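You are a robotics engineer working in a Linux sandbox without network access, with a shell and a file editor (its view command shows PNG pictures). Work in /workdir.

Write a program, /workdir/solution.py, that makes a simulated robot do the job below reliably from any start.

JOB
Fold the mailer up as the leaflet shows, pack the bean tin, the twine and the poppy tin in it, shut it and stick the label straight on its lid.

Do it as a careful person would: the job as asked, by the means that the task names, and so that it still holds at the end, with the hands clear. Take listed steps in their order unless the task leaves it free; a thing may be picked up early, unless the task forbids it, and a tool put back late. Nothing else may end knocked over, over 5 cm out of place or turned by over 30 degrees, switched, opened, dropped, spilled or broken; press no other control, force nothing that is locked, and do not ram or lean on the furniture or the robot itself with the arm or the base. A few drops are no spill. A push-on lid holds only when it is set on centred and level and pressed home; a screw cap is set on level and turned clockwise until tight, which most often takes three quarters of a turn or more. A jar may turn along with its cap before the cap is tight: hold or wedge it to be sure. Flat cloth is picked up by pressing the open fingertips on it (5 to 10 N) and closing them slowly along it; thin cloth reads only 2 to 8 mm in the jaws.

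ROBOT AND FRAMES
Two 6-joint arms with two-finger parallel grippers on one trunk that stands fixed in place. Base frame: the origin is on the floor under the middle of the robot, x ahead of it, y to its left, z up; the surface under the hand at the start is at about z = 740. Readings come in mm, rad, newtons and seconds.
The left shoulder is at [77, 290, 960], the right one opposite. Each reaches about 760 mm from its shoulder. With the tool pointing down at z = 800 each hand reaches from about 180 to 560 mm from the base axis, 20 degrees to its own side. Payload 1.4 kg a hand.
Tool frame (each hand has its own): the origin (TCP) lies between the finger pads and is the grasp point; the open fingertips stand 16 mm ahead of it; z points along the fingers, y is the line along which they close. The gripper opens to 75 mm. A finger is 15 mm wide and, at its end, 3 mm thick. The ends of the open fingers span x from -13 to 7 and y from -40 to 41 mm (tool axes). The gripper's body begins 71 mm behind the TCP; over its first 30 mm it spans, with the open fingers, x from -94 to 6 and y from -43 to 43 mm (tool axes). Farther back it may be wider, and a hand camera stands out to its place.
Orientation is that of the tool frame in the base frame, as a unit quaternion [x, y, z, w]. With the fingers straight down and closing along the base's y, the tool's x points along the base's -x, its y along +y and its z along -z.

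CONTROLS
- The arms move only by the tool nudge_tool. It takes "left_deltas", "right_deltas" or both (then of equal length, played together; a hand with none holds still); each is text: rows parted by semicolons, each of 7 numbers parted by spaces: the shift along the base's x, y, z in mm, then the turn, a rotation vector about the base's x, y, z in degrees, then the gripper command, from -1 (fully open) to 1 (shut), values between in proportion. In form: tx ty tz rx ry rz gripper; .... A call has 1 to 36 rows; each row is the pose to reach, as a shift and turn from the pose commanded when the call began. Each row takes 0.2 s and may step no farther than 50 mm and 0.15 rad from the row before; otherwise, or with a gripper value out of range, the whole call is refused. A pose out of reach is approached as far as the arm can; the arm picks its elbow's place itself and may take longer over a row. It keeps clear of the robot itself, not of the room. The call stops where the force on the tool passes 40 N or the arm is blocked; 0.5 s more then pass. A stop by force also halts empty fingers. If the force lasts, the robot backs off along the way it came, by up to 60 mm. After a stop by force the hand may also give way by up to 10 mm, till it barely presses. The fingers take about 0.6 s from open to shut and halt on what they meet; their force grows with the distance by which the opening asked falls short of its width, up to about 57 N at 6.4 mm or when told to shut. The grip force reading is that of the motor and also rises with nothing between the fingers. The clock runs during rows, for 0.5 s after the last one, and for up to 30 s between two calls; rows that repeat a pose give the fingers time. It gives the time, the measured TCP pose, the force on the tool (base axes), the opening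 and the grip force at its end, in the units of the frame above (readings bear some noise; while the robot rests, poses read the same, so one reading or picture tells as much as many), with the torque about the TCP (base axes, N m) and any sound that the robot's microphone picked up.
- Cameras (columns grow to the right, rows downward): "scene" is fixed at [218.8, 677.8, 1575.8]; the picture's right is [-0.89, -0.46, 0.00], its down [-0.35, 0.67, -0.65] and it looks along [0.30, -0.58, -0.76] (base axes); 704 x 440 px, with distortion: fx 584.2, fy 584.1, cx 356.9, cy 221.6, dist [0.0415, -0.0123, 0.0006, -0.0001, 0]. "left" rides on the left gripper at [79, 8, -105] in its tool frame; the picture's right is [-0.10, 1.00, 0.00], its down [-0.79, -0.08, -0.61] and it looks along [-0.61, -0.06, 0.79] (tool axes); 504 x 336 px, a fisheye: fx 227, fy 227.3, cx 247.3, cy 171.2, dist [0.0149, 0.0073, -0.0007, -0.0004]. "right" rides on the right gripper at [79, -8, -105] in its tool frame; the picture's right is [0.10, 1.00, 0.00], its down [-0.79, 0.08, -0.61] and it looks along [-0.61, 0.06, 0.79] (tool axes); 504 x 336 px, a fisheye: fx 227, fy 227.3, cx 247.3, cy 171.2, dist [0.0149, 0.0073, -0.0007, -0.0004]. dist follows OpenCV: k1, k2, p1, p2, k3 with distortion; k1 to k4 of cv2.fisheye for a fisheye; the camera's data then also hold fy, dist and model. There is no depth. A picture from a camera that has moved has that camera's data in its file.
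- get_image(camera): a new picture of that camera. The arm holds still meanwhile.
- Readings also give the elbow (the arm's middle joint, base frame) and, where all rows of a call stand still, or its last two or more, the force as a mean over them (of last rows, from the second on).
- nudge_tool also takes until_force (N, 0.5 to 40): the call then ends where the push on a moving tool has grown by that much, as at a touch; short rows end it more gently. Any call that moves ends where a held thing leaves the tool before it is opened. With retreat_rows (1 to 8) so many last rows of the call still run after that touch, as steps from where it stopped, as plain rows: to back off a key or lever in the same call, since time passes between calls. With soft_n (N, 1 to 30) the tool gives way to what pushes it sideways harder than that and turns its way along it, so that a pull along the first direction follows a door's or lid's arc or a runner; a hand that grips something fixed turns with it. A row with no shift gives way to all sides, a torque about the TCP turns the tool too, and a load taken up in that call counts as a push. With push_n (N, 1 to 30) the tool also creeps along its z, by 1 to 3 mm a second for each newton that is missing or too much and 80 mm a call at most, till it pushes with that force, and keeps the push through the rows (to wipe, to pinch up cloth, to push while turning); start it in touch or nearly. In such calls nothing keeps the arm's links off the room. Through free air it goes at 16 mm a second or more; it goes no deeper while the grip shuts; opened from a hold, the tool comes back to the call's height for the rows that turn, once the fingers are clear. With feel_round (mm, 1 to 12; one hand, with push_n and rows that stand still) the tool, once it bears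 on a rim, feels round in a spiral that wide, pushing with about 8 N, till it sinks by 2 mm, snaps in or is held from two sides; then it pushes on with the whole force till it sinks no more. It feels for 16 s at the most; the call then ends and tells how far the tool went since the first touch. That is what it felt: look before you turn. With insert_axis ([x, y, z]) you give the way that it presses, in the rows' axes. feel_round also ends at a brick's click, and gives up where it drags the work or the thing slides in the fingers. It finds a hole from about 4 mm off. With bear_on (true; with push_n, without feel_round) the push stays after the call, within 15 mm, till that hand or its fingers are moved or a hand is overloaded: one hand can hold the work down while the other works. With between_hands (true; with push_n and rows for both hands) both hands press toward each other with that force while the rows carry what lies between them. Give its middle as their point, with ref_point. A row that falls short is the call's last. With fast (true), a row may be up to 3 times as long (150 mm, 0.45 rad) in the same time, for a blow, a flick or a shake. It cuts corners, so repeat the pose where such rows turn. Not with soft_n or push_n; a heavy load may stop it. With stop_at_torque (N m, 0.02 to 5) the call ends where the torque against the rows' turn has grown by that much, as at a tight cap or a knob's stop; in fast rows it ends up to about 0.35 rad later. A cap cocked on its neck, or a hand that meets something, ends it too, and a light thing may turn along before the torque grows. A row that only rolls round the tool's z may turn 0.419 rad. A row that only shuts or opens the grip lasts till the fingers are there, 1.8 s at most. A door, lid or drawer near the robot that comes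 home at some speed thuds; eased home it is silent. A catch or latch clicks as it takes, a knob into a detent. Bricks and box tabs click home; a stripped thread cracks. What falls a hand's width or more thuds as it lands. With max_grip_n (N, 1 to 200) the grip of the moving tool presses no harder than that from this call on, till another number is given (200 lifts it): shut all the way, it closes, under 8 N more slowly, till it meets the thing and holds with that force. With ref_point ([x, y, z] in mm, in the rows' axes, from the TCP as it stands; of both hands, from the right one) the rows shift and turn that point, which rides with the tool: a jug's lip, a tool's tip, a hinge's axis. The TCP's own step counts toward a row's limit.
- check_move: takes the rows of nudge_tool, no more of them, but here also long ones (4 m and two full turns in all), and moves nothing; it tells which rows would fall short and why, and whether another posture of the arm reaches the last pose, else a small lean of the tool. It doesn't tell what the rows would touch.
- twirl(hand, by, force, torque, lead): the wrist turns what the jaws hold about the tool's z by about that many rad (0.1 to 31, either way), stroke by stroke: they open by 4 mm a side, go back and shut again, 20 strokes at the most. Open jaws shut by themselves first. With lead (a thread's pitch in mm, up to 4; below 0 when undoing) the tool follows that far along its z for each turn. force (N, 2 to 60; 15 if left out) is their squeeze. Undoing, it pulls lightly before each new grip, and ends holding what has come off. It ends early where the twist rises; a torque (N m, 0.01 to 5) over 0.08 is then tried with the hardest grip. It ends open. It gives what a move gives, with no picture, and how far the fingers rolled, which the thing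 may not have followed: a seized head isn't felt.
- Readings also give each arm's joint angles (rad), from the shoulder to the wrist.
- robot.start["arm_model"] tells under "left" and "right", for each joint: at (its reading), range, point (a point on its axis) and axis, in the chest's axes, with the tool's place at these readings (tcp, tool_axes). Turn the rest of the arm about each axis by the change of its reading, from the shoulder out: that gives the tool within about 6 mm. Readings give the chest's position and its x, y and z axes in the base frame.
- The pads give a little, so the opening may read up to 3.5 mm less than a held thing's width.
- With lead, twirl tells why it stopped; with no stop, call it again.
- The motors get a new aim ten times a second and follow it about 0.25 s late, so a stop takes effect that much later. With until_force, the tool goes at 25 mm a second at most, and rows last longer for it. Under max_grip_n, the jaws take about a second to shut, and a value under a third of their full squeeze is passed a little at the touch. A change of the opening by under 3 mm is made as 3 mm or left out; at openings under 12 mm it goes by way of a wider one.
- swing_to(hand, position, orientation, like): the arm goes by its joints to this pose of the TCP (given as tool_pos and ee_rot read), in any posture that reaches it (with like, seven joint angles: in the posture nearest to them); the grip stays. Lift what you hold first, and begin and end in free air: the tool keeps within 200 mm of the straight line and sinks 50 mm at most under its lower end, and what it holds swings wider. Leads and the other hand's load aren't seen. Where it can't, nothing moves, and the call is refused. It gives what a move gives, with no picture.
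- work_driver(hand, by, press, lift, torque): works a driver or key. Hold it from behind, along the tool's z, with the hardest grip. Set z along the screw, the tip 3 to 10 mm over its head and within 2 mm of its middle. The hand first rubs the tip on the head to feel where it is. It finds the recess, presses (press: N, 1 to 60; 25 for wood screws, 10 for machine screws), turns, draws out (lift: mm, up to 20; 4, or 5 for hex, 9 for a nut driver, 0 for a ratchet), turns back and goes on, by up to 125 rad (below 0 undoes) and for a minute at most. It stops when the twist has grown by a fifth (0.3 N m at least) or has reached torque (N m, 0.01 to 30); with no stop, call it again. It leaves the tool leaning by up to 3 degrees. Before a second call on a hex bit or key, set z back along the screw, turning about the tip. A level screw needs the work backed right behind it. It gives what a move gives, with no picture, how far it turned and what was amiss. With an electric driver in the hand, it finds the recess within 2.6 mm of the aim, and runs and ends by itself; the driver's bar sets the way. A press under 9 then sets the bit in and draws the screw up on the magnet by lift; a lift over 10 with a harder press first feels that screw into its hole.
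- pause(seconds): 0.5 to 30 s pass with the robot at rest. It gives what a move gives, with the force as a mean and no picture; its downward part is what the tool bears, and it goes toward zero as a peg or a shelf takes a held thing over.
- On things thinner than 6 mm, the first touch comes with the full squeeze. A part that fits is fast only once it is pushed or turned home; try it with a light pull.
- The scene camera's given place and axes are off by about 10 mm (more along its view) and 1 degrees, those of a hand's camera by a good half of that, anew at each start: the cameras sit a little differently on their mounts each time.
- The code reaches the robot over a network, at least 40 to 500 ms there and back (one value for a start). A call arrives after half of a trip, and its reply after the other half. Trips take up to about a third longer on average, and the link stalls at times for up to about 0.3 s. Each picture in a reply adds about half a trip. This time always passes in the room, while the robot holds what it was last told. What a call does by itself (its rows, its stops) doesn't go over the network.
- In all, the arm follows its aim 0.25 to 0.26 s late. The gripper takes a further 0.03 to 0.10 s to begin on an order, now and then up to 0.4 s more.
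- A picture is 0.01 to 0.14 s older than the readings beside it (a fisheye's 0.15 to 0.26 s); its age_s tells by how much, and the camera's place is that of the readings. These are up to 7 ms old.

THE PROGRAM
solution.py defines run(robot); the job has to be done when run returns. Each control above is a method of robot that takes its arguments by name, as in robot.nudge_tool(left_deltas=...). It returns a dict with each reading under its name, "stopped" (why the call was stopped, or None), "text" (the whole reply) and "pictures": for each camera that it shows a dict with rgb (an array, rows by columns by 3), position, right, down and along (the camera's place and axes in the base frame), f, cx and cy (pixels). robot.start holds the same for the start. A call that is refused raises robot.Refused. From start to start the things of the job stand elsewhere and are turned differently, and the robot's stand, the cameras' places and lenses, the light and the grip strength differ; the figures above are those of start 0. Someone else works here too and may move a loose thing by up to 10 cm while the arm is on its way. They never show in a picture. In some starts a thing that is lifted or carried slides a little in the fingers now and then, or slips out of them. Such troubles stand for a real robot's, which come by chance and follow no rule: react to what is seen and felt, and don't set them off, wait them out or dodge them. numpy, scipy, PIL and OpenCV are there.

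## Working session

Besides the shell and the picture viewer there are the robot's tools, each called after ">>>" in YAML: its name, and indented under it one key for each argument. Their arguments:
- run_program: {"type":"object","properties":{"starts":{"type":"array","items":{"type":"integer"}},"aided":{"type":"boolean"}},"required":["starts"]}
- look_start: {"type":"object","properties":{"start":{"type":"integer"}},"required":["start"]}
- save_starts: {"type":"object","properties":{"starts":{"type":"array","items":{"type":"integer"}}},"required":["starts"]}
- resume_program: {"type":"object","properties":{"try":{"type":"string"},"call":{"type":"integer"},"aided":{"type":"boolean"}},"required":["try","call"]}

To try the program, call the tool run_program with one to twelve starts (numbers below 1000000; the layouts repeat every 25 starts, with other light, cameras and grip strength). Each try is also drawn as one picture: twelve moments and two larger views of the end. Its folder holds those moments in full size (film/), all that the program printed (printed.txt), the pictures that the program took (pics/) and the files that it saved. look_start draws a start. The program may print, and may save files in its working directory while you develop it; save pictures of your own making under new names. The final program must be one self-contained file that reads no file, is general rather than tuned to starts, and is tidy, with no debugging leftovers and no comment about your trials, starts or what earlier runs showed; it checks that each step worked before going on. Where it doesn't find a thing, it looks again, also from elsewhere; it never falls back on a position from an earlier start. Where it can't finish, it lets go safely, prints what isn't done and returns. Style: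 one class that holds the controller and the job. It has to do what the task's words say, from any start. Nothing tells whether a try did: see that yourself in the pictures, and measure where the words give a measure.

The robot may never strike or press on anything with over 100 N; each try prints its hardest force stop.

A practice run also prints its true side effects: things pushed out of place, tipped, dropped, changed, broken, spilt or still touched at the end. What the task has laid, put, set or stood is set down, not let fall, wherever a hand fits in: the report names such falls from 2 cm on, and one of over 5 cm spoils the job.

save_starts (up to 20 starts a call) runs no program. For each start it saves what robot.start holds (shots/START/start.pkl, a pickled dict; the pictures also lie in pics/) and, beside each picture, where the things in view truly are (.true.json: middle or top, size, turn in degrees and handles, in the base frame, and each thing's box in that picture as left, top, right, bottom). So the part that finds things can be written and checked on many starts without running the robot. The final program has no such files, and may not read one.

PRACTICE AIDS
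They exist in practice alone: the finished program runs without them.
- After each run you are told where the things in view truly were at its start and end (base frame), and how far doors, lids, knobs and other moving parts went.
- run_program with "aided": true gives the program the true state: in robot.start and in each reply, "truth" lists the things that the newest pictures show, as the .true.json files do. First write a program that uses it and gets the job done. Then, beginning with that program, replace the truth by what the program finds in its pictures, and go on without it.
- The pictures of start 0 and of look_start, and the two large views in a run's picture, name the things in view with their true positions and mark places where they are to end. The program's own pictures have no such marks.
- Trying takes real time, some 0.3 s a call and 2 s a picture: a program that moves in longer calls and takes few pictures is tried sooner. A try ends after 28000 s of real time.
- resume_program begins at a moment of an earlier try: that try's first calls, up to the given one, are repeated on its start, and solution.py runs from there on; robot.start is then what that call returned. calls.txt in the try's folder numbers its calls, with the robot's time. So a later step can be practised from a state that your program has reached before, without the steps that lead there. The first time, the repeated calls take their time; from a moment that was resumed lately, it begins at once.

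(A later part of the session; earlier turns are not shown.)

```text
truly, at the start (base frame, mm): mailer middle [422.0, 27.0, 741.0], turned -65.0 degrees; bean tin middle [358.0, -352.0, 748.0], turned -23.0 degrees; mailer inside top [426.0, 28.0, 743.0], turned -65.0 degrees; twine middle [626.0, -138.0, 749.0], turned -171.0 degrees; poppy tin middle [384.0, -229.0, 748.0], turned -84.0 degrees; label middle [385.0, 418.0, 815.0], turned -122.0 degrees; mailer left front ear middle [283.0, 97.0, 741.0], turned to -0.0 degrees (shut 90.0, open 0.0); mailer left outer wall middle [366.0, 149.0, 741.0], turned to 0.0 degrees (shut 90.0, open 0.0); mailer left wall top middle [349.0, 185.0, 741.0], turned to 0.0 degrees (shut 90.0, open 0.0); mailer left inner wall middle [332.0, 221.0, 741.0], turned to 0.0 degrees (shut 90.0, open 0.0); mailer front wall middle [333.0, -14.0, 741.0], turned to 0.0 degrees (shut 90.0, open 0.0); mailer left back ear middle [459.0, 179.0, 741.0], turned to 0.0 degrees (shut 90.0, open 0.0); mailer right front ear middle [386.0, -125.0, 741.0], turned to -0.0 degrees (shut 90.0, open 0.0); mailer back wall middle [511.0, 68.0, 741.0], turned to -0.0 degrees (shut 90.0, open 0.0); mailer right outer wall middle [479.0, -96.0, 741.0], turned to -0.0 degrees (shut 90.0, open 0.0); mailer left lid wing middle [551.0, 212.0, 741.0], turned to 0.0 degrees (shut 90.0, open 0.0)
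truly, at the end (base frame, mm): label middle [512.0, -43.0, 814.0], turned -122.0 degrees; mailer right wall top middle [457.0, -127.0, 815.0], turned to 80.4 degrees (shut 90.0, open 0.0); mailer right outer wall middle [455.0, -130.0, 778.0], turned to 89.7 degrees (shut 90.0, open 0.0); mailer right inner wall middle [459.0, -124.0, 780.0], turned to 98.9 degrees (shut 90.0, open 0.0); label feeder middle [417.0, 398.0, 777.0], turned -122.0 degrees; mailer lid middle [507.0, -46.0, 812.0], turned to 91.2 degrees (shut 90.0, open 0.0); mailer front wall middle [455.0, -14.0, 778.0], turned to 89.3 degrees (shut 90.0, open 0.0); mailer left wall top middle [557.0, 35.0, 815.0], turned to 80.4 degrees (shut 90.0, open 0.0); mailer left inner wall middle [555.0, 31.0, 780.0], turned to 99.0 degrees (shut 90.0, open 0.0); new foam ring middle [365.0, 700.0, 754.0], turned 0.0 degrees; mailer left outer wall middle [559.0, 37.0, 778.0], turned to 89.7 degrees (shut 90.0, open 0.0); scrap tray middle [525.0, 590.0, 752.0], turned -90.0 degrees
truly, parts that move: mailer left front ear turns from 90 (shut) to 0 (open) degrees: -0 at the start, -0 to 158.1 on the way, 89.6 at the end; mailer left outer wall turns from 90 (shut) to 0 (open) degrees: 0 at the start, -0.9 to 90.4 on the way, 89.7 at the end; mailer left wall top turns from 90 (shut) to 0 (open) degrees: 0 at the start, -5.4 to 98.4 on the way, 80.4 at the end; mailer left inner wall turns from 90 (shut) to 0 (open) degrees: 0 at the start, 0 to 115.1 on the way, 99 at the end; mailer front wall turns from 90 (shut) to 0 (open) degrees: 0 at the start, 0 to 127.5 on the way, 89.3 at the end; mailer left back ear turns from 90 (shut) to 0 (open) degrees: 0 at the start, -27.7 to 164.6 on the way, 89.6 at the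 end; mailer right front ear turns from 90 (shut) to 0 (open) degrees: -0 at the start, -0 to 156.9 on the way, 89.6 at the end; mailer back wall turns from 90 (shut) to 0 (open) degrees: -0 at the start, -0 to 155 on the way, 91 at the end

start 6007: the program ran to its end; ended at 1249 s after 647 calls; force stops 0; side effects: none; picture: runs/122_start6007/film.png
truly, at the start (base frame, mm): mailer middle [421.0, -37.0, 741.0], turned -89.0 degrees; bean tin middle [421.0, -383.0, 748.0], turned -120.0 degrees; mailer inside top [425.0, -37.0, 743.0], turned -89.0 degrees; twine middle [679.0, -358.0, 749.0], turned -129.0 degrees; poppy tin middle [572.0, -266.0, 748.0], turned -148.0 degrees; label middle [507.0, 372.0, 815.0], turned -76.0 degrees; mailer right front ear middle [327.0, -162.0, 741.0], turned to -0.0 degrees (shut 90.0, open 0.0); mailer right inner wall middle [426.0, -251.0, 741.0], turned to 0.0 degrees (shut 90.0, open 0.0); mailer right wall top middle [425.0, -212.0, 741.0], turned to 0.0 degrees (shut 90.0, open 0.0); mailer right outer wall middle [424.0, -172.0, 741.0], turned to 0.0 degrees (shut 90.0, open 0.0); mailer front wall middle [323.0, -40.0, 741.0], turned to 0.0 degrees (shut 90.0, open 0.0); label feeder middle [543.0, 381.0, 777.0], turned -76.0 degrees; mailer right back ear middle [521.0, -157.0, 741.0], turned to 0.0 degrees (shut 90.0, open 0.0); new foam ring middle [415.0, 650.0, 754.0], turned 0.0 degrees; mailer left inner wall middle [416.0, 177.0, 741.0], turned to 0.0 degrees (shut 90.0, open 0.0); mailer back wall middle [519.0, -35.0, 741.0], turned to -0.0 degrees (shut 90.0, open 0.0)
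truly, at the end (base frame, mm): label middle [370.0, -21.0, 814.0], turned -89.0 degrees; mailer right wall top middle [371.0, -121.0, 815.0], turned to 80.9 degrees (shut 90.0, open 0.0); mailer right outer wall middle [371.0, -124.0, 778.0], turned to 89.7 degrees (shut 90.0, open 0.0); mailer right inner wall middle [371.0, -117.0, 780.0], turned to 98.5 degrees (shut 90.0, open 0.0); mailer lid middle [371.0, -26.0, 812.0], turned to 91.2 degrees (shut 90.0, open 0.0); mailer front wall middle [308.0, -26.0, 778.0], turned to 89.3 degrees (shut 90.0, open 0.0); mailer left wall top middle [369.0, 70.0, 815.0], turned to 82.0 degrees (shut 90.0, open 0.0); new foam ring middle [415.0, 650.0, 754.0], turned 0.0 degrees; label feeder middle [543.0, 381.0, 777.0], turned -77.0 degrees; mailer left inner wall middle [369.0, 66.0, 779.0], turned to 97.4 degrees (shut 90.0, open 0.0); mailer left outer wall middle [369.0, 73.0, 778.0], turned to 89.7 degrees (shut 90.0, open 0.0); scrap tray middle [575.0, 540.0, 752.0], turned -90.0 degrees
truly, parts that move: mailer right front ear turns from 90 (shut) to 0 (open) degrees: -0 at the start, -0 to 157.6 on the way, 89.6 at the end; mailer right inner wall turns from 90 (shut) to 0 (open) degrees: 0 at the start, 0 to 113.5 on the way, 98.5 at the end; mailer right wall top turns from 90 (shut) to 0 (open) degrees: 0 at the start, -1.2 to 80.9 on the way, 80.9 at the end; mailer right outer wall turns from 90 (shut) to 0 (open) degrees: 0 at the start, 0 to 90.4 on the way, 89.7 at the end; mailer front wall turns from 90 (shut) to 0 (open) degrees: 0 at the start, 0 to 130.5 on the way, 89.3 at the end; mailer right back ear turns from 90 (shut) to 0 (open) degrees: 0 at the start, -45.1 to 153.3 on the way, 89.6 at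 the end; mailer left inner wall turns from 90 (shut) to 0 (open) degrees: 0 at the start, 0 to 113 on the way, 97.4 at the end; mailer back wall turns from 90 (shut) to 0 (open) degrees: -0 at the start, -0 to 154 on the way, 91 at the end

start 6011: the program ran to its end; ended at 1389 s after 673 calls; force stops 0; side effects: none; picture: runs/122_start6011/film.png
truly, at the start (base frame, mm): mailer middle [330.0, 120.0, 741.0], turned -91.0 degrees; bean tin middle [442.0, -225.0, 748.0], turned 56.0 degrees; mailer inside top [334.0, 120.0, 743.0], turned -91.0 degrees; twine middle [644.0, -142.0, 749.0], turned -88.0 degrees; poppy tin middle [444.0, -93.0, 748.0], turned -2.0 degrees; label middle [480.0, 467.0, 815.0], turned -75.0 degrees; mailer left outer wall middle [332.0, 255.0, 741.0], turned to 0.0 degrees (shut 90.0, open 0.0); mailer left wall top middle [332.0, 295.0, 741.0], turned to 0.0 degrees (shut 90.0, open 0.0); mailer left front ear middle [235.0, 244.0, 741.0], turned to -0.0 degrees (shut 90.0, open 0.0); mailer left back ear middle [428.0, 241.0, 741.0], turned to 0.0 degrees (shut 90.0, open 0.0); mailer left inner wall middle [333.0, 334.0, 741.0], turned to 0.0 degrees (shut 90.0, open 0.0); mailer front wall middle [232.0, 121.0, 741.0], turned to 0.0 degrees (shut 90.0, open 0.0); mailer back wall middle [428.0, 119.0, 741.0], turned to -0.0 degrees (shut 90.0, open 0.0); mailer left lid wing middle [526.0, 232.0, 741.0], turned to 0.0 degrees (shut 90.0, open 0.0); mailer lid middle [524.0, 117.0, 741.0], turned to -0.0 degrees (shut 90.0, open 0.0); mailer right outer wall middle [328.0, -15.0, 741.0], turned to 0.0 degrees (shut 90.0, open 0.0)
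truly, at the end (base frame, mm): label middle [371.0, -30.0, 814.0], turned -86.0 degrees; mailer right wall top middle [380.0, -124.0, 815.0], turned to 80.0 degrees (shut 90.0, open 0.0); mailer right outer wall middle [380.0, -128.0, 778.0], turned to 89.7 degrees (shut 90.0, open 0.0); mailer right inner wall middle [380.0, -121.0, 780.0], turned to 99.3 degrees (shut 90.0, open 0.0); mailer lid middle [373.0, -29.0, 812.0], turned to 91.2 degrees (shut 90.0, open 0.0); mailer front wall middle [311.0, -34.0, 778.0], turned to 89.3 degrees (shut 90.0, open 0.0); label feeder middle [508.0, 472.0, 777.0], turned -70.0 degrees; mailer left wall top middle [366.0, 66.0, 815.0], turned to 79.9 degrees (shut 90.0, open 0.0); mailer left inner wall middle [367.0, 62.0, 780.0], turned to 99.4 degrees (shut 90.0, open 0.0); mailer left outer wall middle [366.0, 69.0, 778.0], turned to 89.7 degrees (shut 90.0, open 0.0); scrap tray middle [475.0, 640.0, 752.0], turned -90.0 degrees; new foam ring middle [315.0, 750.0, 754.0], turned 0.0 degrees
truly, parts that move: mailer left outer wall turns from 90 (shut) to 0 (open) degrees: 0 at the start, -0.9 to 90.4 on the way, 89.7 at the end; mailer left wall top turns from 90 (shut) to 0 (open) degrees: 0 at the start, -5.3 to 98.5 on the way, 79.9 at the end; mailer left front ear turns from 90 (shut) to 0 (open) degrees: -0 at the start, -0 to 158.1 on the way, 89.6 at the end; mailer left back ear turns from 90 (shut) to 0 (open) degrees: 0 at the start, -21 to 163 on the way, 89.6 at the end; mailer left inner wall turns from 90 (shut) to 0 (open) degrees: 0 at the start, 0 to 107.5 on the way, 99.4 at the end; mailer front wall turns from 90 (shut) to 0 (open) degrees: 0 at the start, 0 to 127.7 on the way, 89.3 at the end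; mailer back wall turns from 90 (shut) to 0 (open) degrees: -0 at the start, -0 to 151.6 on the way, 91 at the end; mailer left lid wing turns from 90 (shut) to 0 (open) degrees: 0 at the start, 0 to 172 on the way, 92.1 at the end

start 6016: the program ran to its end; ended at 1456 s after 1232 calls; force stops 0; side effects: none; picture: runs/122_start6016/film.png
truly, at the start (base frame, mm): mailer middle [352.0, 28.0, 741.0], turned -101.0 degrees; bean tin middle [472.0, -199.0, 748.0], turned 95.0 degrees; mailer inside top [356.0, 27.0, 743.0], turned -101.0 degrees; twine middle [270.0, -282.0, 749.0], turned 104.0 degrees; poppy tin middle [504.0, -345.0, 748.0], turned -82.0 degrees; label middle [446.0, 335.0, 815.0], turned -98.0 degrees; scrap tray middle [475.0, 540.0, 752.0], turned -90.0 degrees; new foam ring middle [315.0, 650.0, 754.0], turned 0.0 degrees; label feeder middle [483.0, 330.0, 777.0], turned -98.0 degrees; mailer left inner wall middle [392.0, 238.0, 741.0], turned to 0.0 degrees (shut 90.0, open 0.0); clogged foam ring middle [575.0, 660.0, 754.0], turned 0.0 degrees; mailer left wall top middle [384.0, 200.0, 741.0], turned to 0.0 degrees (shut 90.0, open 0.0); cat fountain bowl middle [445.0, 800.0, 789.0], turned -90.0 degrees; mailer left outer wall middle [377.0, 160.0, 741.0], turned to 0.0 degrees (shut 90.0, open 0.0); mailer left front ear middle [280.0, 166.0, 741.0], turned to -0.0 degrees (shut 90.0, open 0.0); mailer left back ear middle [470.0, 131.0, 741.0], turned to 0.0 degrees (shut 90.0, open 0.0)
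truly, at the end (base frame, mm): mailer middle [288.0, -50.0, 742.0], turned -92.0 degrees; bean tin middle [364.0, -392.0, 748.0], turned 3.0 degrees; mailer inside top [292.0, -50.0, 743.0], turned -92.0 degrees; twine middle [443.0, -405.0, 749.0], turned 179.0 degrees; poppy tin middle [564.0, -374.0, 748.0], turned 2.0 degrees; label middle [446.0, 335.0, 815.0], turned -98.0 degrees; mailer right wall top middle [282.0, -224.0, 742.0], turned to 0.0 degrees (shut 90.0, open 0.0); mailer right inner wall middle [281.0, -264.0, 742.0], turned to 0.0 degrees (shut 90.0, open 0.0); mailer right outer wall middle [283.0, -185.0, 742.0], turned to 0.0 degrees (shut 90.0, open 0.0); mailer right front ear middle [187.0, -169.0, 742.0], turned to 0.0 degrees (shut 90.0, open 0.0); mailer right back ear middle [381.0, -176.0, 742.0], turned to 0.0 degrees (shut 90.0, open 0.0); mailer left inner wall middle [296.0, 164.0, 742.0], turned to 0.0 degrees (shut 90.0, open 0.0); mailer left wall top middle [295.0, 125.0, 742.0], turned to -0.0 degrees (shut 90.0, open 0.0); mailer left outer wall middle [293.0, 85.0, 742.0], turned to 0.0 degrees (shut 90.0, open 0.0); mailer left front ear middle [196.0, 76.0, 742.0], turned to 0.0 degrees (shut 90.0, open 0.0); mailer front wall middle [191.0, -46.0, 742.0], turned to 0.0 degrees (shut 90.0, open 0.0)
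truly, parts that move: mailer left inner wall turns from 90 (shut) to 0 (open) degrees: 0 at the start, 0 to 0 on the way, 0 at the end; mailer left wall top turns from 90 (shut) to 0 (open) degrees: 0 at the start, 0 to 0 on the way, -0 at the end; mailer left outer wall turns from 90 (shut) to 0 (open) degrees: 0 at the start, 0 to 0 on the way, 0 at the end; mailer left front ear turns from 90 (shut) to 0 (open) degrees: -0 at the start, -0 to -0 on the way, 0 at the end; mailer left back ear turns from 90 (shut) to 0 (open) degrees: 0 at the start, 0 to 0 on the way, 0 at the end; mailer right inner wall turns from 90 (shut) to 0 (open) degrees: 0 at the start, 0 to 0 on the way, 0 at the end; mailer right outer wall turns from 90 (shut) to 0 (open) degrees: -0 at the start, -0 to -0 on the way, 0 at the end; mailer right wall top turns from 90 (shut) to 0 (open) degrees: 0 at the start, 0 to 0 on the way, 0 at the end
Setback in breaking the creases: the front crease is not broken.
Setback in breaking the creases: the front crease is not broken.
Not done: breaking the creases, the front wall, the back wall, the ears, the right wall, the left wall, packing, the wings, shutting the lid, laying the label, pressing the label on.

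start 6018: the program ran to its end; ended at 1614 s after 705 calls; force stops 0; side effects: none; picture: runs/122_start6018/film.png
truly, at the start (base frame, mm): mailer middle [436.0, 89.0, 741.0], turned -111.0 degrees; bean tin middle [389.0, -220.0, 748.0], turned -45.0 degrees; mailer inside top [440.0, 88.0, 743.0], turned -111.0 degrees; twine middle [600.0, -187.0, 749.0], turned -1.0 degrees; poppy tin middle [711.0, -218.0, 748.0], turned 96.0 degrees; label middle [639.0, 314.0, 815.0], turned -60.0 degrees; mailer front wall middle [345.0, 124.0, 741.0], turned to 0.0 degrees (shut 90.0, open 0.0); mailer left front ear middle [389.0, 238.0, 741.0], turned to -0.0 degrees (shut 90.0, open 0.0); mailer left outer wall middle [484.0, 215.0, 741.0], turned to 0.0 degrees (shut 90.0, open 0.0); mailer left wall top middle [498.0, 253.0, 741.0], turned to 0.0 degrees (shut 90.0, open 0.0); mailer right front ear middle [303.0, 9.0, 741.0], turned to -0.0 degrees (shut 90.0, open 0.0); mailer left inner wall middle [512.0, 289.0, 741.0], turned to 0.0 degrees (shut 90.0, open 0.0); mailer left back ear middle [570.0, 170.0, 741.0], turned to 0.0 degrees (shut 90.0, open 0.0); mailer back wall middle [528.0, 54.0, 741.0], turned to -0.0 degrees (shut 90.0, open 0.0); mailer right outer wall middle [389.0, -37.0, 741.0], turned to -0.0 degrees (shut 90.0, open 0.0); mailer right wall top middle [375.0, -74.0, 741.0], turned to 0.0 degrees (shut 90.0, open 0.0)
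truly, at the end (base frame, mm): label middle [368.0, -25.0, 814.0], turned -89.0 degrees; mailer right wall top middle [371.0, -120.0, 815.0], turned to 80.6 degrees (shut 90.0, open 0.0); mailer right outer wall middle [372.0, -123.0, 778.0], turned to 89.7 degrees (shut 90.0, open 0.0); mailer right inner wall middle [371.0, -116.0, 780.0], turned to 98.7 degrees (shut 90.0, open 0.0); mailer lid middle [369.0, -25.0, 812.0], turned to 91.2 degrees (shut 90.0, open 0.0); mailer front wall middle [307.0, -27.0, 778.0], turned to 89.3 degrees (shut 90.0, open 0.0); mailer left wall top middle [366.0, 70.0, 815.0], turned to 79.9 degrees (shut 90.0, open 0.0); mailer left inner wall middle [366.0, 67.0, 780.0], turned to 99.4 degrees (shut 90.0, open 0.0); mailer left outer wall middle [365.0, 74.0, 778.0], turned to 89.7 degrees (shut 90.0, open 0.0); new foam ring middle [415.0, 750.0, 754.0], turned 0.0 degrees; scrap tray middle [575.0, 640.0, 752.0], turned -90.0 degrees
truly, parts that move: mailer front wall turns from 90 (shut) to 0 (open) degrees: 0 at the start, 0 to 129.9 on the way, 89.3 at the end; mailer left front ear turns from 90 (shut) to 0 (open) degrees: -0 at the start, -0 to 157.5 on the way, 89.6 at the end; mailer left outer wall turns from 90 (shut) to 0 (open) degrees: 0 at the start, -0.9 to 90.4 on the way, 89.7 at the end; mailer left wall top turns from 90 (shut) to 0 (open) degrees: 0 at the start, -5.3 to 98.4 on the way, 79.9 at the end; mailer right front ear turns from 90 (shut) to 0 (open) degrees: -0 at the start, -0 to 157.4 on the way, 89.6 at the end; mailer left inner wall turns from 90 (shut) to 0 (open) degrees: 0 at the start, 0 to 113.7 on the way, 99.4 at the end; mailer left back ear turns from 90 (shut) to 0 (open) degrees: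 0 at the start, -23.7 to 170.5 on the way, 89.6 at the end; mailer back wall turns from 90 (shut) to 0 (open) degrees: -0 at the start, -0 to 153.3 on the way, 91 at the end

start 6019: the program ran to its end; ended at 1512 s after 771 calls; force stops 1, the hardest at 40 N; side effects: none; picture: runs/122_start6019/film.png
truly, at the start (base frame, mm): mailer middle [404.0, 58.0, 741.0], turned -84.0 degrees; bean tin middle [282.0, -161.0, 748.0], turned -88.0 degrees; mailer inside top [408.0, 59.0, 743.0], turned -84.0 degrees; twine middle [335.0, -242.0, 749.0], turned -174.0 degrees; poppy tin middle [593.0, -210.0, 748.0], turned -148.0 degrees; label middle [513.0, 297.0, 815.0], turned -67.0 degrees; mailer front wall middle [307.0, 47.0, 741.0], turned to 0.0 degrees (shut 90.0, open 0.0); mailer left front ear middle [294.0, 169.0, 741.0], turned to -0.0 degrees (shut 90.0, open 0.0); mailer left outer wall middle [388.0, 192.0, 741.0], turned to 0.0 degrees (shut 90.0, open 0.0); mailer left wall top middle [384.0, 232.0, 741.0], turned to 0.0 degrees (shut 90.0, open 0.0); mailer right front ear middle [321.0, -75.0, 741.0], turned to -0.0 degrees (shut 90.0, open 0.0); mailer left inner wall middle [380.0, 271.0, 741.0], turned to 0.0 degrees (shut 90.0, open 0.0); mailer back wall middle [501.0, 69.0, 741.0], turned to -0.0 degrees (shut 90.0, open 0.0); mailer left back ear middle [486.0, 191.0, 741.0], turned to 0.0 degrees (shut 90.0, open 0.0); mailer right outer wall middle [419.0, -76.0, 741.0], turned to -0.0 degrees (shut 90.0, open 0.0); mailer right inner wall middle [428.0, -155.0, 741.0], turned to 0.0 degrees (shut 90.0, open 0.0)
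truly, at the end (base frame, mm): mailer middle [312.0, -49.0, 741.0], turned -100.0 degrees; twine middle [290.0, -76.0, 752.0], turned 5.0 degrees; label middle [312.0, -44.0, 829.0], turned -99.0 degrees; mailer right lid wing middle [295.0, -161.0, 835.0], turned to -19.4 degrees (shut 90.0, open 0.0); mailer right wall top middle [295.0, -143.0, 814.0], turned to 94.7 degrees (shut 90.0, open 0.0); mailer right outer wall middle [294.0, -146.0, 778.0], turned to 89.6 degrees (shut 90.0, open 0.0); mailer lid middle [314.0, -49.0, 826.0], turned to 77.9 degrees (shut 90.0, open 0.0); mailer tuck flap middle [255.0, -39.0, 805.0], turned to 99.6 degrees (shut 90.0, open 0.0); mailer front wall middle [251.0, -38.0, 778.0], turned to 89.6 degrees (shut 90.0, open 0.0); mailer back wall middle [372.0, -60.0, 778.0], turned to 90.7 degrees (shut 90.0, open 0.0); mailer left wall top middle [329.0, 45.0, 815.0], turned to 81.1 degrees (shut 90.0, open 0.0); mailer left lid wing middle [324.0, 37.0, 800.0], turned to 90.8 degrees (shut 90.0, open 0.0); new foam ring middle [315.0, 700.0, 754.0], turned 0.0 degrees; scrap tray middle [475.0, 590.0, 752.0], turned -90.0 degrees; mailer left outer wall middle [329.0, 48.0, 778.0], turned to 89.7 degrees (shut 90.0, open 0.0); label feeder middle [548.0, 311.0, 777.0], turned -67.0 degrees
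truly, parts that move: mailer front wall turns from 90 (shut) to 0 (open) degrees: 0 at the start, 0 to 128.5 on the way, 89.6 at the end; mailer left front ear turns from 90 (shut) to 0 (open) degrees: -0 at the start, -0 to 157.8 on the way, 89.6 at the end; mailer left outer wall turns from 90 (shut) to 0 (open) degrees: 0 at the start, -0.9 to 90.4 on the way, 89.7 at the end; mailer left wall top turns from 90 (shut) to 0 (open) degrees: 0 at the start, -5.3 to 81.1 on the way, 81.1 at the end; mailer right front ear turns from 90 (shut) to 0 (open) degrees: -0 at the start, -0 to 157.7 on the way, 89.6 at the end; mailer left inner wall turns from 90 (shut) to 0 (open) degrees: 0 at the start, 0 to 108.5 on the way, 98.3 at the end; mailer back wall turns from 90 (shut) to 0 (open) degrees: -0 at the start, -0 to 149.5 on the way, 90.7 at the end; mailer left back ear turns from 90 (shut) to 0 (open) degrees: 0 at the start, -30.5 to 172 on the way, 89.6 at the end

start 6021: the program ran to its end; ended at 1542 s after 728 calls; force stops 1, the hardest at 40 N; side effects: none; picture: runs/122_start6021/film.png
truly, at the start (base frame, mm): mailer middle [427.0, 61.0, 741.0], turned -78.0 degrees; bean tin middle [588.0, -286.0, 748.0], turned -35.0 degrees; mailer inside top [431.0, 61.0, 743.0], turned -78.0 degrees; twine middle [419.0, -289.0, 749.0], turned 66.0 degrees; poppy tin middle [624.0, -130.0, 748.0], turned 136.0 degrees; label middle [600.0, 318.0, 815.0], turned -96.0 degrees; mailer left front ear middle [307.0, 160.0, 742.0], turned to -0.0 degrees (shut 90.0, open 0.0); mailer front wall middle [332.0, 40.0, 741.0], turned to 0.0 degrees (shut 90.0, open 0.0); mailer left outer wall middle [399.0, 193.0, 742.0], turned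 to 0.0 degrees (shut 90.0, open 0.0); mailer left wall top middle [391.0, 232.0, 742.0], turned to 0.0 degrees (shut 90.0, open 0.0); mailer left inner wall middle [383.0, 270.0, 742.0], turned to 0.0 degrees (shut 90.0, open 0.0); mailer right front ear middle [358.0, -79.0, 742.0], turned to 0.0 degrees (shut 90.0, open 0.0); mailer left back ear middle [496.0, 201.0, 742.0], turned to 0.0 degrees (shut 90.0, open 0.0); mailer back wall middle [523.0, 81.0, 741.0], turned to 0.0 degrees (shut 90.0, open 0.0); mailer right inner wall middle [472.0, -149.0, 742.0], turned to 0.0 degrees (shut 90.0, open 0.0); mailer right wall top middle [463.0, -111.0, 742.0], turned to 0.0 degrees (shut 90.0, open 0.0)
truly, at the end (base frame, mm): label middle [591.0, 332.0, 840.0], turned -102.0 degrees; mailer right wall top middle [380.0, -120.0, 815.0], turned to 80.7 degrees (shut 90.0, open 0.0); mailer right outer wall middle [380.0, -123.0, 778.0], turned to 89.7 degrees (shut 90.0, open 0.0); mailer right inner wall middle [379.0, -116.0, 780.0], turned to 98.6 degrees (shut 90.0, open 0.0); mailer lid middle [378.0, -24.0, 812.0], turned to 91.5 degrees (shut 90.0, open 0.0); mailer front wall middle [315.0, -26.0, 778.0], turned to 89.4 degrees (shut 90.0, open 0.0); mailer back wall middle [438.0, -23.0, 778.0], turned to 90.7 degrees (shut 90.0, open 0.0); mailer left wall top middle [374.0, 71.0, 815.0], turned to 83.8 degrees (shut 90.0, open 0.0); mailer left inner wall middle [375.0, 67.0, 779.0], turned to 95.6 degrees (shut 90.0, open 0.0); new foam ring middle [365.0, 700.0, 754.0], turned 0.0 degrees; mailer left outer wall middle [374.0, 74.0, 778.0], turned to 89.7 degrees (shut 90.0, open 0.0); scrap tray middle [525.0, 590.0, 752.0], turned -90.0 degrees
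truly, parts that move: mailer left front ear turns from 90 (shut) to 0 (open) degrees: -0 at the start, -0 to 157.3 on the way, 89.6 at the end; mailer front wall turns from 90 (shut) to 0 (open) degrees: 0 at the start, 0 to 129.7 on the way, 89.4 at the end; mailer left outer wall turns from 90 (shut) to 0 (open) degrees: 0 at the start, -1 to 90.4 on the way, 89.7 at the end; mailer left wall top turns from 90 (shut) to 0 (open) degrees: 0 at the start, -5.4 to 98.3 on the way, 83.8 at the end; mailer left inner wall turns from 90 (shut) to 0 (open) degrees: 0 at the start, 0 to 108 on the way, 95.6 at the end; mailer right front ear turns from 90 (shut) to 0 (open) degrees: 0 at the start, 0 to 157.2 on the way, 89.6 at the end; mailer left back ear turns from 90 (shut) to 0 (open) degrees: 0 at the start, -27 to 170.5 on the way, 89.6 at the end; mailer back wall turns from 90 (shut) to 0 (open) degrees: 0 at the start, 0 to 155.4 on the way, 90.7 at the end
Setback in laying the label: the label does not come off its backing.
Setback in laying the label: the left hand cannot reach [854. 493. 974.].
Not done: laying the label, pressing the label on.

start 6023: the program ran to its end; ended at 1700 s after 798 calls; force stops 0; side effects: none; picture: runs/122_start6023/film.png
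truly, at the start (base frame, mm): mailer middle [348.0, -20.0, 742.0], turned -106.0 degrees; bean tin middle [272.0, -344.0, 748.0], turned 87.0 degrees; mailer inside top [352.0, -21.0, 743.0], turned -106.0 degrees; twine middle [508.0, -438.0, 749.0], turned 13.0 degrees; poppy tin middle [360.0, -349.0, 748.0], turned -176.0 degrees; label middle [488.0, 241.0, 815.0], turned -95.0 degrees; mailer front wall middle [254.0, 7.0, 741.0], turned to 0.0 degrees (shut 90.0, open 0.0); mailer right inner wall middle [288.0, -226.0, 742.0], turned to 0.0 degrees (shut 90.0, open 0.0); mailer left front ear middle [289.0, 125.0, 741.0], turned to -0.0 degrees (shut 90.0, open 0.0); mailer right wall top middle [299.0, -188.0, 742.0], turned to 0.0 degrees (shut 90.0, open 0.0); mailer right front ear middle [220.0, -111.0, 741.0], turned to 0.0 degrees (shut 90.0, open 0.0); mailer left outer wall middle [386.0, 109.0, 742.0], turned to 0.0 degrees (shut 90.0, open 0.0); mailer right outer wall middle [310.0, -150.0, 742.0], turned to 0.0 degrees (shut 90.0, open 0.0); mailer back wall middle [442.0, -48.0, 741.0], turned to -0.0 degrees (shut 90.0, open 0.0); mailer left wall top middle [397.0, 148.0, 742.0], turned to -0.0 degrees (shut 90.0, open 0.0); mailer right back ear middle [406.0, -165.0, 742.0], turned to 0.0 degrees (shut 90.0, open 0.0)
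truly, at the end (base frame, mm): label middle [415.0, -29.0, 814.0], turned -96.0 degrees; mailer right wall top middle [403.0, -125.0, 815.0], turned to 80.5 degrees (shut 90.0, open 0.0); mailer right outer wall middle [403.0, -128.0, 778.0], turned to 89.7 degrees (shut 90.0, open 0.0); mailer right inner wall middle [404.0, -121.0, 780.0], turned to 98.9 degrees (shut 90.0, open 0.0); mailer lid middle [414.0, -30.0, 812.0], turned to 91.2 degrees (shut 90.0, open 0.0); mailer front wall middle [352.0, -24.0, 778.0], turned to 89.3 degrees (shut 90.0, open 0.0); new foam ring middle [265.0, 600.0, 754.0], turned 0.0 degrees; scrap tray middle [425.0, 490.0, 752.0], turned -90.0 degrees; mailer left wall top middle [424.0, 64.0, 815.0], turned to 81.3 degrees (shut 90.0, open 0.0); mailer left inner wall middle [423.0, 61.0, 780.0], turned to 98.1 degrees (shut 90.0, open 0.0); mailer left outer wall middle [424.0, 68.0, 778.0], turned to 89.7 degrees (shut 90.0, open 0.0); label feeder middle [516.0, 237.0, 777.0], turned -91.0 degrees; clogged foam ring middle [525.0, 610.0, 754.0], turned 0.0 degrees; cat fountain bowl middle [395.0, 750.0, 789.0], turned -90.0 degrees
truly, parts that move: mailer front wall turns from 90 (shut) to 0 (open) degrees: 0 at the start, 0 to 126.5 on the way, 89.3 at the end; mailer right inner wall turns from 90 (shut) to 0 (open) degrees: 0 at the start, 0 to 108.8 on the way, 98.9 at the end; mailer left front ear turns from 90 (shut) to 0 (open) degrees: -0 at the start, -0 to 157.1 on the way, 89.6 at the end; mailer right wall top turns from 90 (shut) to 0 (open) degrees: 0 at the start, -0.6 to 98.4 on the way, 80.5 at the end; mailer right front ear turns from 90 (shut) to 0 (open) degrees: 0 at the start, 0 to 156.3 on the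 way, 89.6 at the end; mailer left outer wall turns from 90 (shut) to 0 (open) degrees: 0 at the start, -1 to 90.4 on the way, 89.7 at the end; mailer right outer wall turns from 90 (shut) to 0 (open) degrees: 0 at the start, 0 to 90.4 on the way, 89.7 at the end; mailer back wall turns from 90 (shut) to 0 (open) degrees: -0 at the start, -0 to 153.8 on the way, 91 at the end

start 6024: the program ran to its end; ended at 1370 s after 679 calls; force stops 0; side effects: none; picture: runs/122_start6024/film.png
truly, at the start (base frame, mm): mailer middle [433.0, -22.0, 741.0], turned -58.0 degrees; bean tin middle [394.0, -369.0, 748.0], turned -127.0 degrees; mailer inside top [437.0, -20.0, 743.0], turned -58.0 degrees; twine middle [518.0, -348.0, 749.0], turned -143.0 degrees; poppy tin middle [629.0, -289.0, 748.0], turned -120.0 degrees; label middle [439.0, 375.0, 815.0], turned -122.0 degrees; mailer left front ear middle [287.0, 32.0, 741.0], turned to -0.0 degrees (shut 90.0, open 0.0); mailer left wall top middle [341.0, 127.0, 741.0], turned to 0.0 degrees (shut 90.0, open 0.0); mailer right front ear middle [416.0, -177.0, 741.0], turned to -0.0 degrees (shut 90.0, open 0.0); mailer left outer wall middle [362.0, 93.0, 741.0], turned to 0.0 degrees (shut 90.0, open 0.0); mailer left inner wall middle [321.0, 160.0, 741.0], turned to 0.0 degrees (shut 90.0, open 0.0); mailer front wall middle [350.0, -73.0, 741.0], turned to 0.0 degrees (shut 90.0, open 0.0); mailer left back ear middle [451.0, 133.0, 741.0], turned to 0.0 degrees (shut 90.0, open 0.0); mailer right outer wall middle [504.0, -136.0, 741.0], turned to -0.0 degrees (shut 90.0, open 0.0); mailer right wall top middle [525.0, -170.0, 741.0], turned to 0.0 degrees (shut 90.0, open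 0.0); mailer right inner wall middle [546.0, -204.0, 741.0], turned to 0.0 degrees (shut 90.0, open 0.0)
truly, at the end (base frame, mm): label middle [472.0, -48.0, 814.0], turned -122.0 degrees; mailer right wall top middle [423.0, -132.0, 815.0], turned to 81.5 degrees (shut 90.0, open 0.0); mailer right outer wall middle [422.0, -135.0, 778.0], turned to 89.7 degrees (shut 90.0, open 0.0); mailer right inner wall middle [425.0, -129.0, 780.0], turned to 97.9 degrees (shut 90.0, open 0.0); mailer lid middle [473.0, -50.0, 812.0], turned to 91.2 degrees (shut 90.0, open 0.0); mailer front wall middle [420.0, -18.0, 778.0], turned to 89.3 degrees (shut 90.0, open 0.0); label feeder middle [470.0, 355.0, 777.0], turned -122.0 degrees; new foam ring middle [365.0, 650.0, 754.0], turned 0.0 degrees; mailer left wall top middle [522.0, 31.0, 815.0], turned to 80.5 degrees (shut 90.0, open 0.0); mailer left inner wall middle [520.0, 28.0, 780.0], turned to 98.8 degrees (shut 90.0, open 0.0); mailer left outer wall middle [524.0, 34.0, 778.0], turned to 89.7 degrees (shut 90.0, open 0.0); scrap tray middle [525.0, 540.0, 752.0], turned -90.0 degrees
truly, parts that move: mailer left front ear turns from 90 (shut) to 0 (open) degrees: -0 at the start, -0 to 157.2 on the way, 89.6 at the end; mailer left wall top turns from 90 (shut) to 0 (open) degrees: 0 at the start, -5.2 to 98.3 on the way, 80.5 at the end; mailer right front ear turns from 90 (shut) to 0 (open) degrees: -0 at the start, -0 to 156.4 on the way, 89.6 at the end; mailer left outer wall turns from 90 (shut) to 0 (open) degrees: 0 at the start, -0.8 to 90.4 on the way, 89.7 at the end; mailer left inner wall turns from 90 (shut) to 0 (open) degrees: 0 at the start, 0 to 106 on the way, 98.8 at the end; mailer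 front wall turns from 90 (shut) to 0 (open) degrees: 0 at the start, 0 to 128.2 on the way, 89.3 at the end; mailer left back ear turns from 90 (shut) to 0 (open) degrees: 0 at the start, -30.7 to 170.5 on the way, 89.6 at the end; mailer right outer wall turns from 90 (shut) to 0 (open) degrees: -0 at the start, -0 to 90.4 on the way, 89.7 at the end
```

```bash
cd /workdir
ls runs/122_start6000 runs/122_start6000/film; ls runs/122_start6000/pics | wc -l; ls runs/122_start6000/pics | tail -4; cat src/show.sh
```

```text
runs/122_start6000:
calls.txt
film
film.png
pics
printed.txt
solution.py

runs/122_start6000/film:
00_0s.png
01_144s.png
02_430s.png
03_713s.png
04_905s.png
05_1050s.png
06_1195s.png
07_1369s.png
08_1491s.png
09_1585s.png
10_1611s.png
11_1675s.png
474
831_left.json
831_left.png
832_scene.json
832_scene.png
#!/bin/bash
# show.sh RUN [from-pattern] [width]
for d in /workdir/runs/$1*; do echo == $(basename $d); sed 's/np.float64//g; s/array//g; s/\. / /g; s/\.\]/]/g; s/\[ */[/g; s/  */ /g' $d/dbg.txt | awk -v pat="${2:-.}" '$0~pat{p=1} p' | cut -c1-${3:-160}; done
```

View /workdir/runs/122_start6019/film.png

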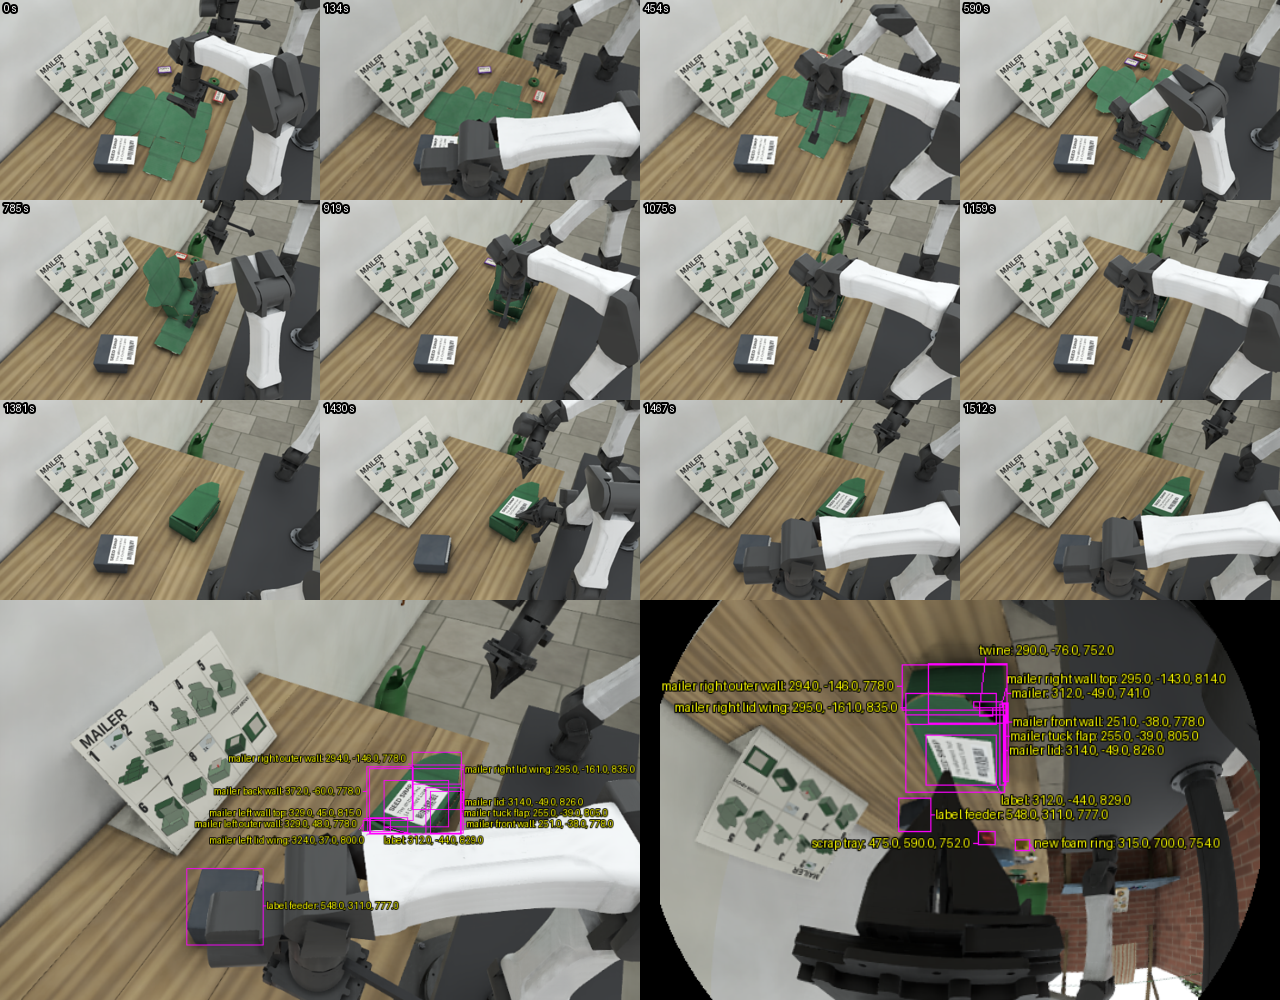

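View /workdir/runs/122_start6000/film.png

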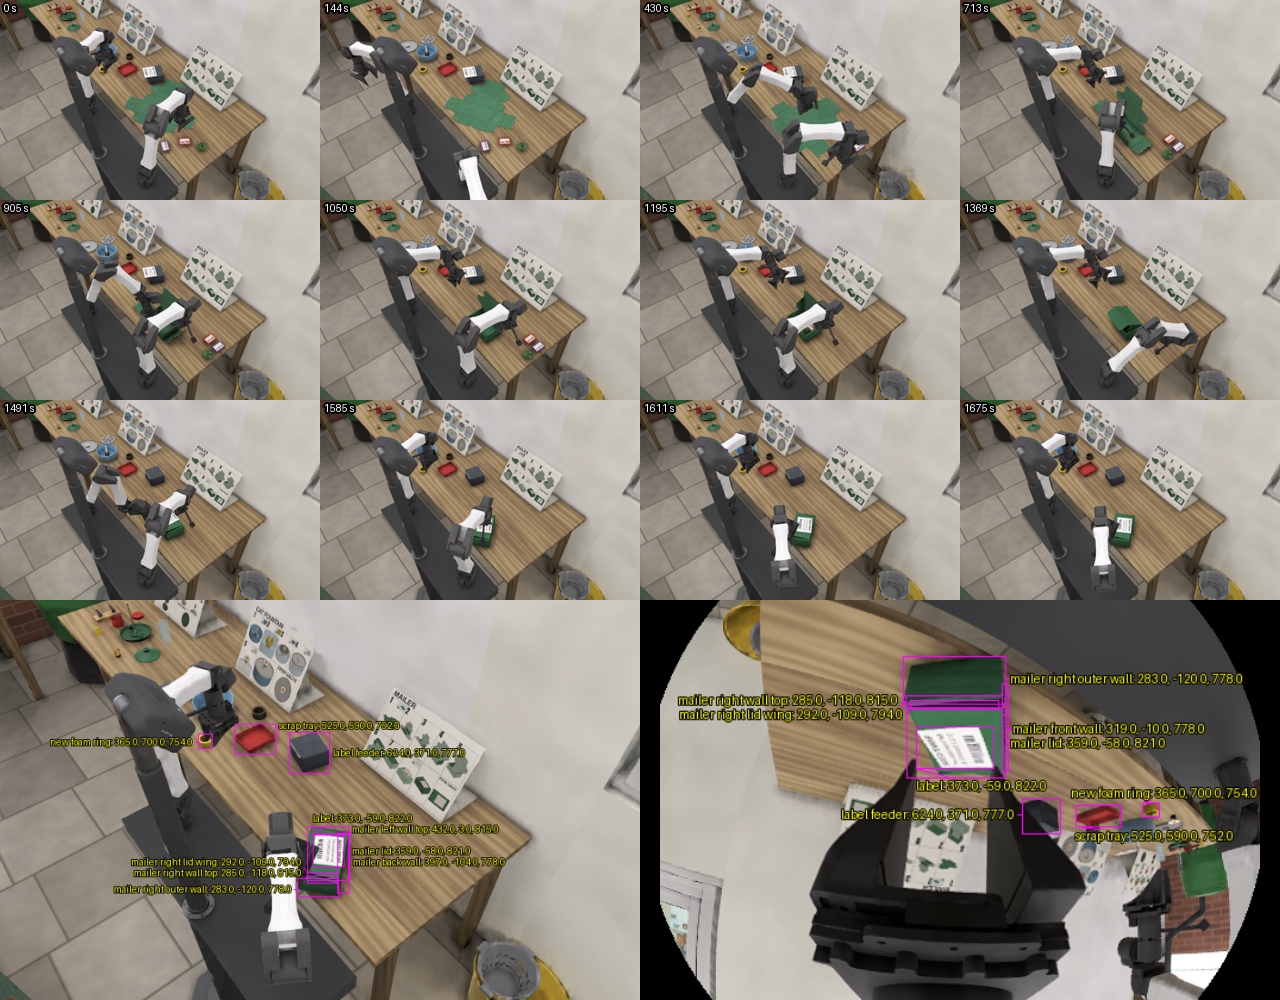

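```bash
cd /workdir/src; sed -n 110,257p p6_fold.py
```

```text
        def tilt():
            closing = self.site(hand)[1].T @ self.pose(hand)[1][:, 1]
            return -np.degrees(np.arcsin(closing[2] * np.sign(closing @ inward)))

        def closing_line(arm):
            return self.where(hand) + about(axis, tilt()) @ inward * arm

        def grip(span):
            """Stand on the outer finger, tilt till the inner one bears too, and close till the edge is caught."""
            arm, slope = -self.opening(hand) / 2, -4.5
            foot = closing_line(arm)
            self.anchor(hand, turned=True)
            self.move(hand, turned(foot, arm, -6, **load(0, -30, 14), rows=4),
                      turned(foot, -span / 2, slope, **load(0, -15, 20), gap=span, rows=4))
            for aim, bearing, closing in PRISE_STEPS:
                slope += np.clip(aim - tilt(), 0.2, 1.5)
                self.move(hand, turned(foot, -(span + closing) / 2, slope, **load(0, bearing, 20), rows=2),
                          step(gap=span - closing), max_grip_n=14)
                if self.reading[hand + '_grip_force'] > 9:
                    return

        overhangs = self.waypoint(hand, edge)['tip'][0] < self.table.near - 4
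        foot, arm = (edge + inward * 70, half) if overhangs else (edge - inward * spare, -half)
        self.fly(hand, turned(foot, arm, -9)['at'] + 70 * UP, about(axis, -9) @ upright, FULL_GAP)
        self.move(hand, turned(foot + 22 * UP, arm, -9), turned(foot + 12 * UP, arm, -9, pace=4))
        foot -= 0.8 * (closing_line(arm) - foot) * [1, 1, 0]
        self.move(hand, turned(foot - 3 * UP, arm, -9, pace=3))
        if overhangs:
            self.anchor(hand, turned=True)
            self.move(hand, step(**load(0, half, 18), rows=2), step(gap=52, rows=2), max_grip_n=14)
        else:
            grip(FULL_GAP)
            if not gaps[0] <= self.opening(hand) <= gaps[1]:
                grip(min(FULL_GAP, gaps[1] + 1))
        start, gap = tilt(), self.opening(hand)
        self.anchor(hand, turned=True)
        arm = max(gap, length) - gap / 2
        foot = closing_line(arm)
        self.move(hand, turned(foot, arm, start, **load(start, 0.7 * arm, 17), gap=max(0, gap - 15), rows=3),
                  *(turned(foot, arm, angle, **load(angle, arm, 17 - angle / 20, 0.15), rows=2 if angle == 3 else 1)
                    for angle in (3, *np.linspace(8, top, int(top / 5.5)))), wait(2), max_grip_n=12)
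        self.move(hand, step(gap=FULL_GAP), max_grip_n=200)
        self.move(hand, step(push=NO_PUSH, rows=2), turned(foot + 22 * UP, arm, top - 8),
                  turned(foot + 110 * UP, arm, 0, pace=25))

    def break_crease(self, hands, crease, *grip):
        """The arms err differently, so where both reach, they take turns after every third miss."""
        def act(attempt):
            hand = hands[attempt // 3 % len(hands)]
            if not self.near(self.work_x, self.work_y, (22, 26, 7)):
                self.bring(self.work_x, self.work_y)
            self.fly(OTHER[hand], *HIGH_VIEW)
            self.prise(hand, *grip, (5, 8, 3)[attempt % 3])
            self.look(hand, LOW_VIEW, {crease: (-4, 40), **({'base': (0, 28)} if crease == 'back' else {})})

        self.until(f'the {crease} crease is not broken', lambda: self.angle(crease) > 9, act, 14)

    def break_creases(self):
        """Lift the edges off the table a little, so that a finger can get under them."""
        self.look('right', LOW_VIEW)
        self.break_crease(['right'], 'front', (-134.3, 70), (1, 0), (0, 10, -90), 45, 73, (69.5, 76))
        for hand in ('right', 'left'):
            self.break_crease([hand], hand + ' inner', (0, STRIP_END), (0, -1), (14, 0, 0), 50, 70.5, (67, 76))
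        self.break_crease(['right', 'left'], 'back', (131.4, 123), (-1, 0), (0, -5, -90), 62, 70, (64.5, 68))
        self.bring(np.clip(self.angle('x'), 372, 390), self.work_y)
        self.fly('left', *HIGH_VIEW)

    # ------------------------------------------------------------ front and back walls

    def behind_back_wall(self, angle, radius, off, lean, push=1., slide=0., y=62):
        """The step that puts the fingertips behind the back wall or the lid, this far from the bottom crease."""
        turn, shift = panel('back', back=angle)
        return step(turn @ [WALL_X + radius, y, -off] + shift, lean, push=turn @ [-slide, 0, push], pace=20)

    def reach_behind_lid(self, hand):
        """Bring the fingertips behind the tuck flap; gives the angle at which they stand."""
        if self.angle('back') < 50:
            self.fly(hand, (200, 250, 150), (25, 45, 0), 0)
            self.move(hand, step((262, 135, 62), (30, 62, 0), pace=25), step((270, 110, 42), (30, 65, 0)),
                      step((274, 62, 38)))
            return 0
        self.fly(hand, (30, 230, 220), (15, 45, 0), 0)
        self.move(hand, self.behind_back_wall(50, 215, 25, (20, 55, 10), 0, y=150),
                  self.behind_back_wall(50, 215, 25, (20, 66, 10), 0))
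        return 50

    def fold_back_wall(self, attempt):
        """Card springs back by half, so the wall is pressed nearly flat on the base."""
        hand, behind = 'right', self.behind_back_wall
        start = self.reach_behind_lid(hand)
        self.move(hand, *dwelling(2, (behind(angle, 215, off, lean)
                                      for angle, off, lean in BACK_SWEEP if angle > start)))
        self.move(hand, *dwelling(3, (behind(*values) for values in BACK_PRESS)))
        self.move(hand, behind(*BACK_PRESS[-1][:4], BACK_PRESS[-1][4] + 2 * attempt), wait(8 + 5 * attempt))
        self.move(hand, *(behind(*values) for values in BACK_RELEASE), step((120, 170, 260), (15, 45, 0), pace=25))
        self.expect({'back': 86, 'base': 0, 'left back_ear': -20, 'right back_ear': -20})
        self.look(hand, HIGH_VIEW, {'back': (0, 100), 'lid': (-10, 30)})

    def fold_front_wall(self, attempt):
        """Hook the wall with one finger and fold it well past upright."""
        hand, y, lean = 'right', 15, (np.interp(self.angle('x'), [345, 360], [4, 12]), 28, -82)

        def hooked(angle, share=1.):
            gap = np.interp(angle, [30, 75], [FULL_GAP, 42])
            at = (on_panel('front', [-134.3, y, 0], front=angle) + [4, 0, -17] if angle < 80
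                  else on_panel('front', [-119, y, -1.5], front=angle))
            push = (panel('front', front=angle)[0][:, 2] * np.interp(angle, [100, 140], [2.2, 3.2 + attempt])
                    + [np.interp(angle, [40, 80], [1.5, 0]), 0, 0])
            return step(at, (np.interp(angle, [75, 115], [lean[0], 22]), *lean[1:]), gap=gap, finger=-gap / 2,
                        push=share * push)

        start = self.angle('front') if self.angle('front') > 40 else 0
        self.fly(hand, (-90, 150, 200), (10, 20, -70), FULL_GAP)
        if start:
            self.fly(hand, (-135, y, 110), lean, finger=-37.5)
            self.move(hand, step((-135, y, 45), finger=-37.5))
        else:
            self.fly(hand, (-145, y, 70), lean, finger=-37.5)
            self.move(hand, step((-145, y, 15), finger=-37.5), step((-145, y, 5), finger=-37.5, pace=4), wait(2),
                      step((-128, y, 5), finger=-37.5, push=(2.5, 0, 0), rows=4), wait(2))
        self.move(hand, *dwelling(3, (hooked(angle) for angle in (30, 45, 60, 75, 95, 115, 130) if angle > start - 15)),
                  wait(10))
        self.move(hand, *(hooked(angle, 0) for angle in (115, 100, 85)), step((-112, y, 55), lean, gap=60, finger=-30),
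                  step((-115, y, 110), finger=-30, pace=20))
        self.fly(hand, (-90, 150, 200), (10, 20, -70))
        self.expect({'front': 66})
        self.look(hand, HIGH_VIEW, {'front': (0, 100)})

    def raise_front_wall(self):
        """The other hand holds the base in line with the push; anywhere else the mailer would turn about it."""
        self.hold_down('left', (32, 20), (-18, 24, -90), 14, 0, 85)
        self.expect({'base': 0})
        self.look('right', HIGH_VIEW, {'back': (0, 40)})
        self.until('the front wall does not stand', lambda: self.angle('front') > 54, self.fold_front_wall)
        self.rise('left', 150)

    def raise_back_wall(self):
        """The other hand holds the end of the side strip, where the lid passes clear of it."""
        self.fly('left', (-30, 215, 150), (10, 15, 0), 52)
        self.hold_down('left', (-6, 198), (8, 12, 0), 18, 52, 100)
        self.expect({'left inner': 0})
        self.look('right', HIGH_VIEW, {'back': (0, 40)})
        self.until('the back wall does not stand', lambda: self.angle('back') > 81, self.fold_back_wall)
        self.rise('left', 100)
        self.expect({'left inner': 13})
        self.fly('left', *HIGH_VIEW)
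```

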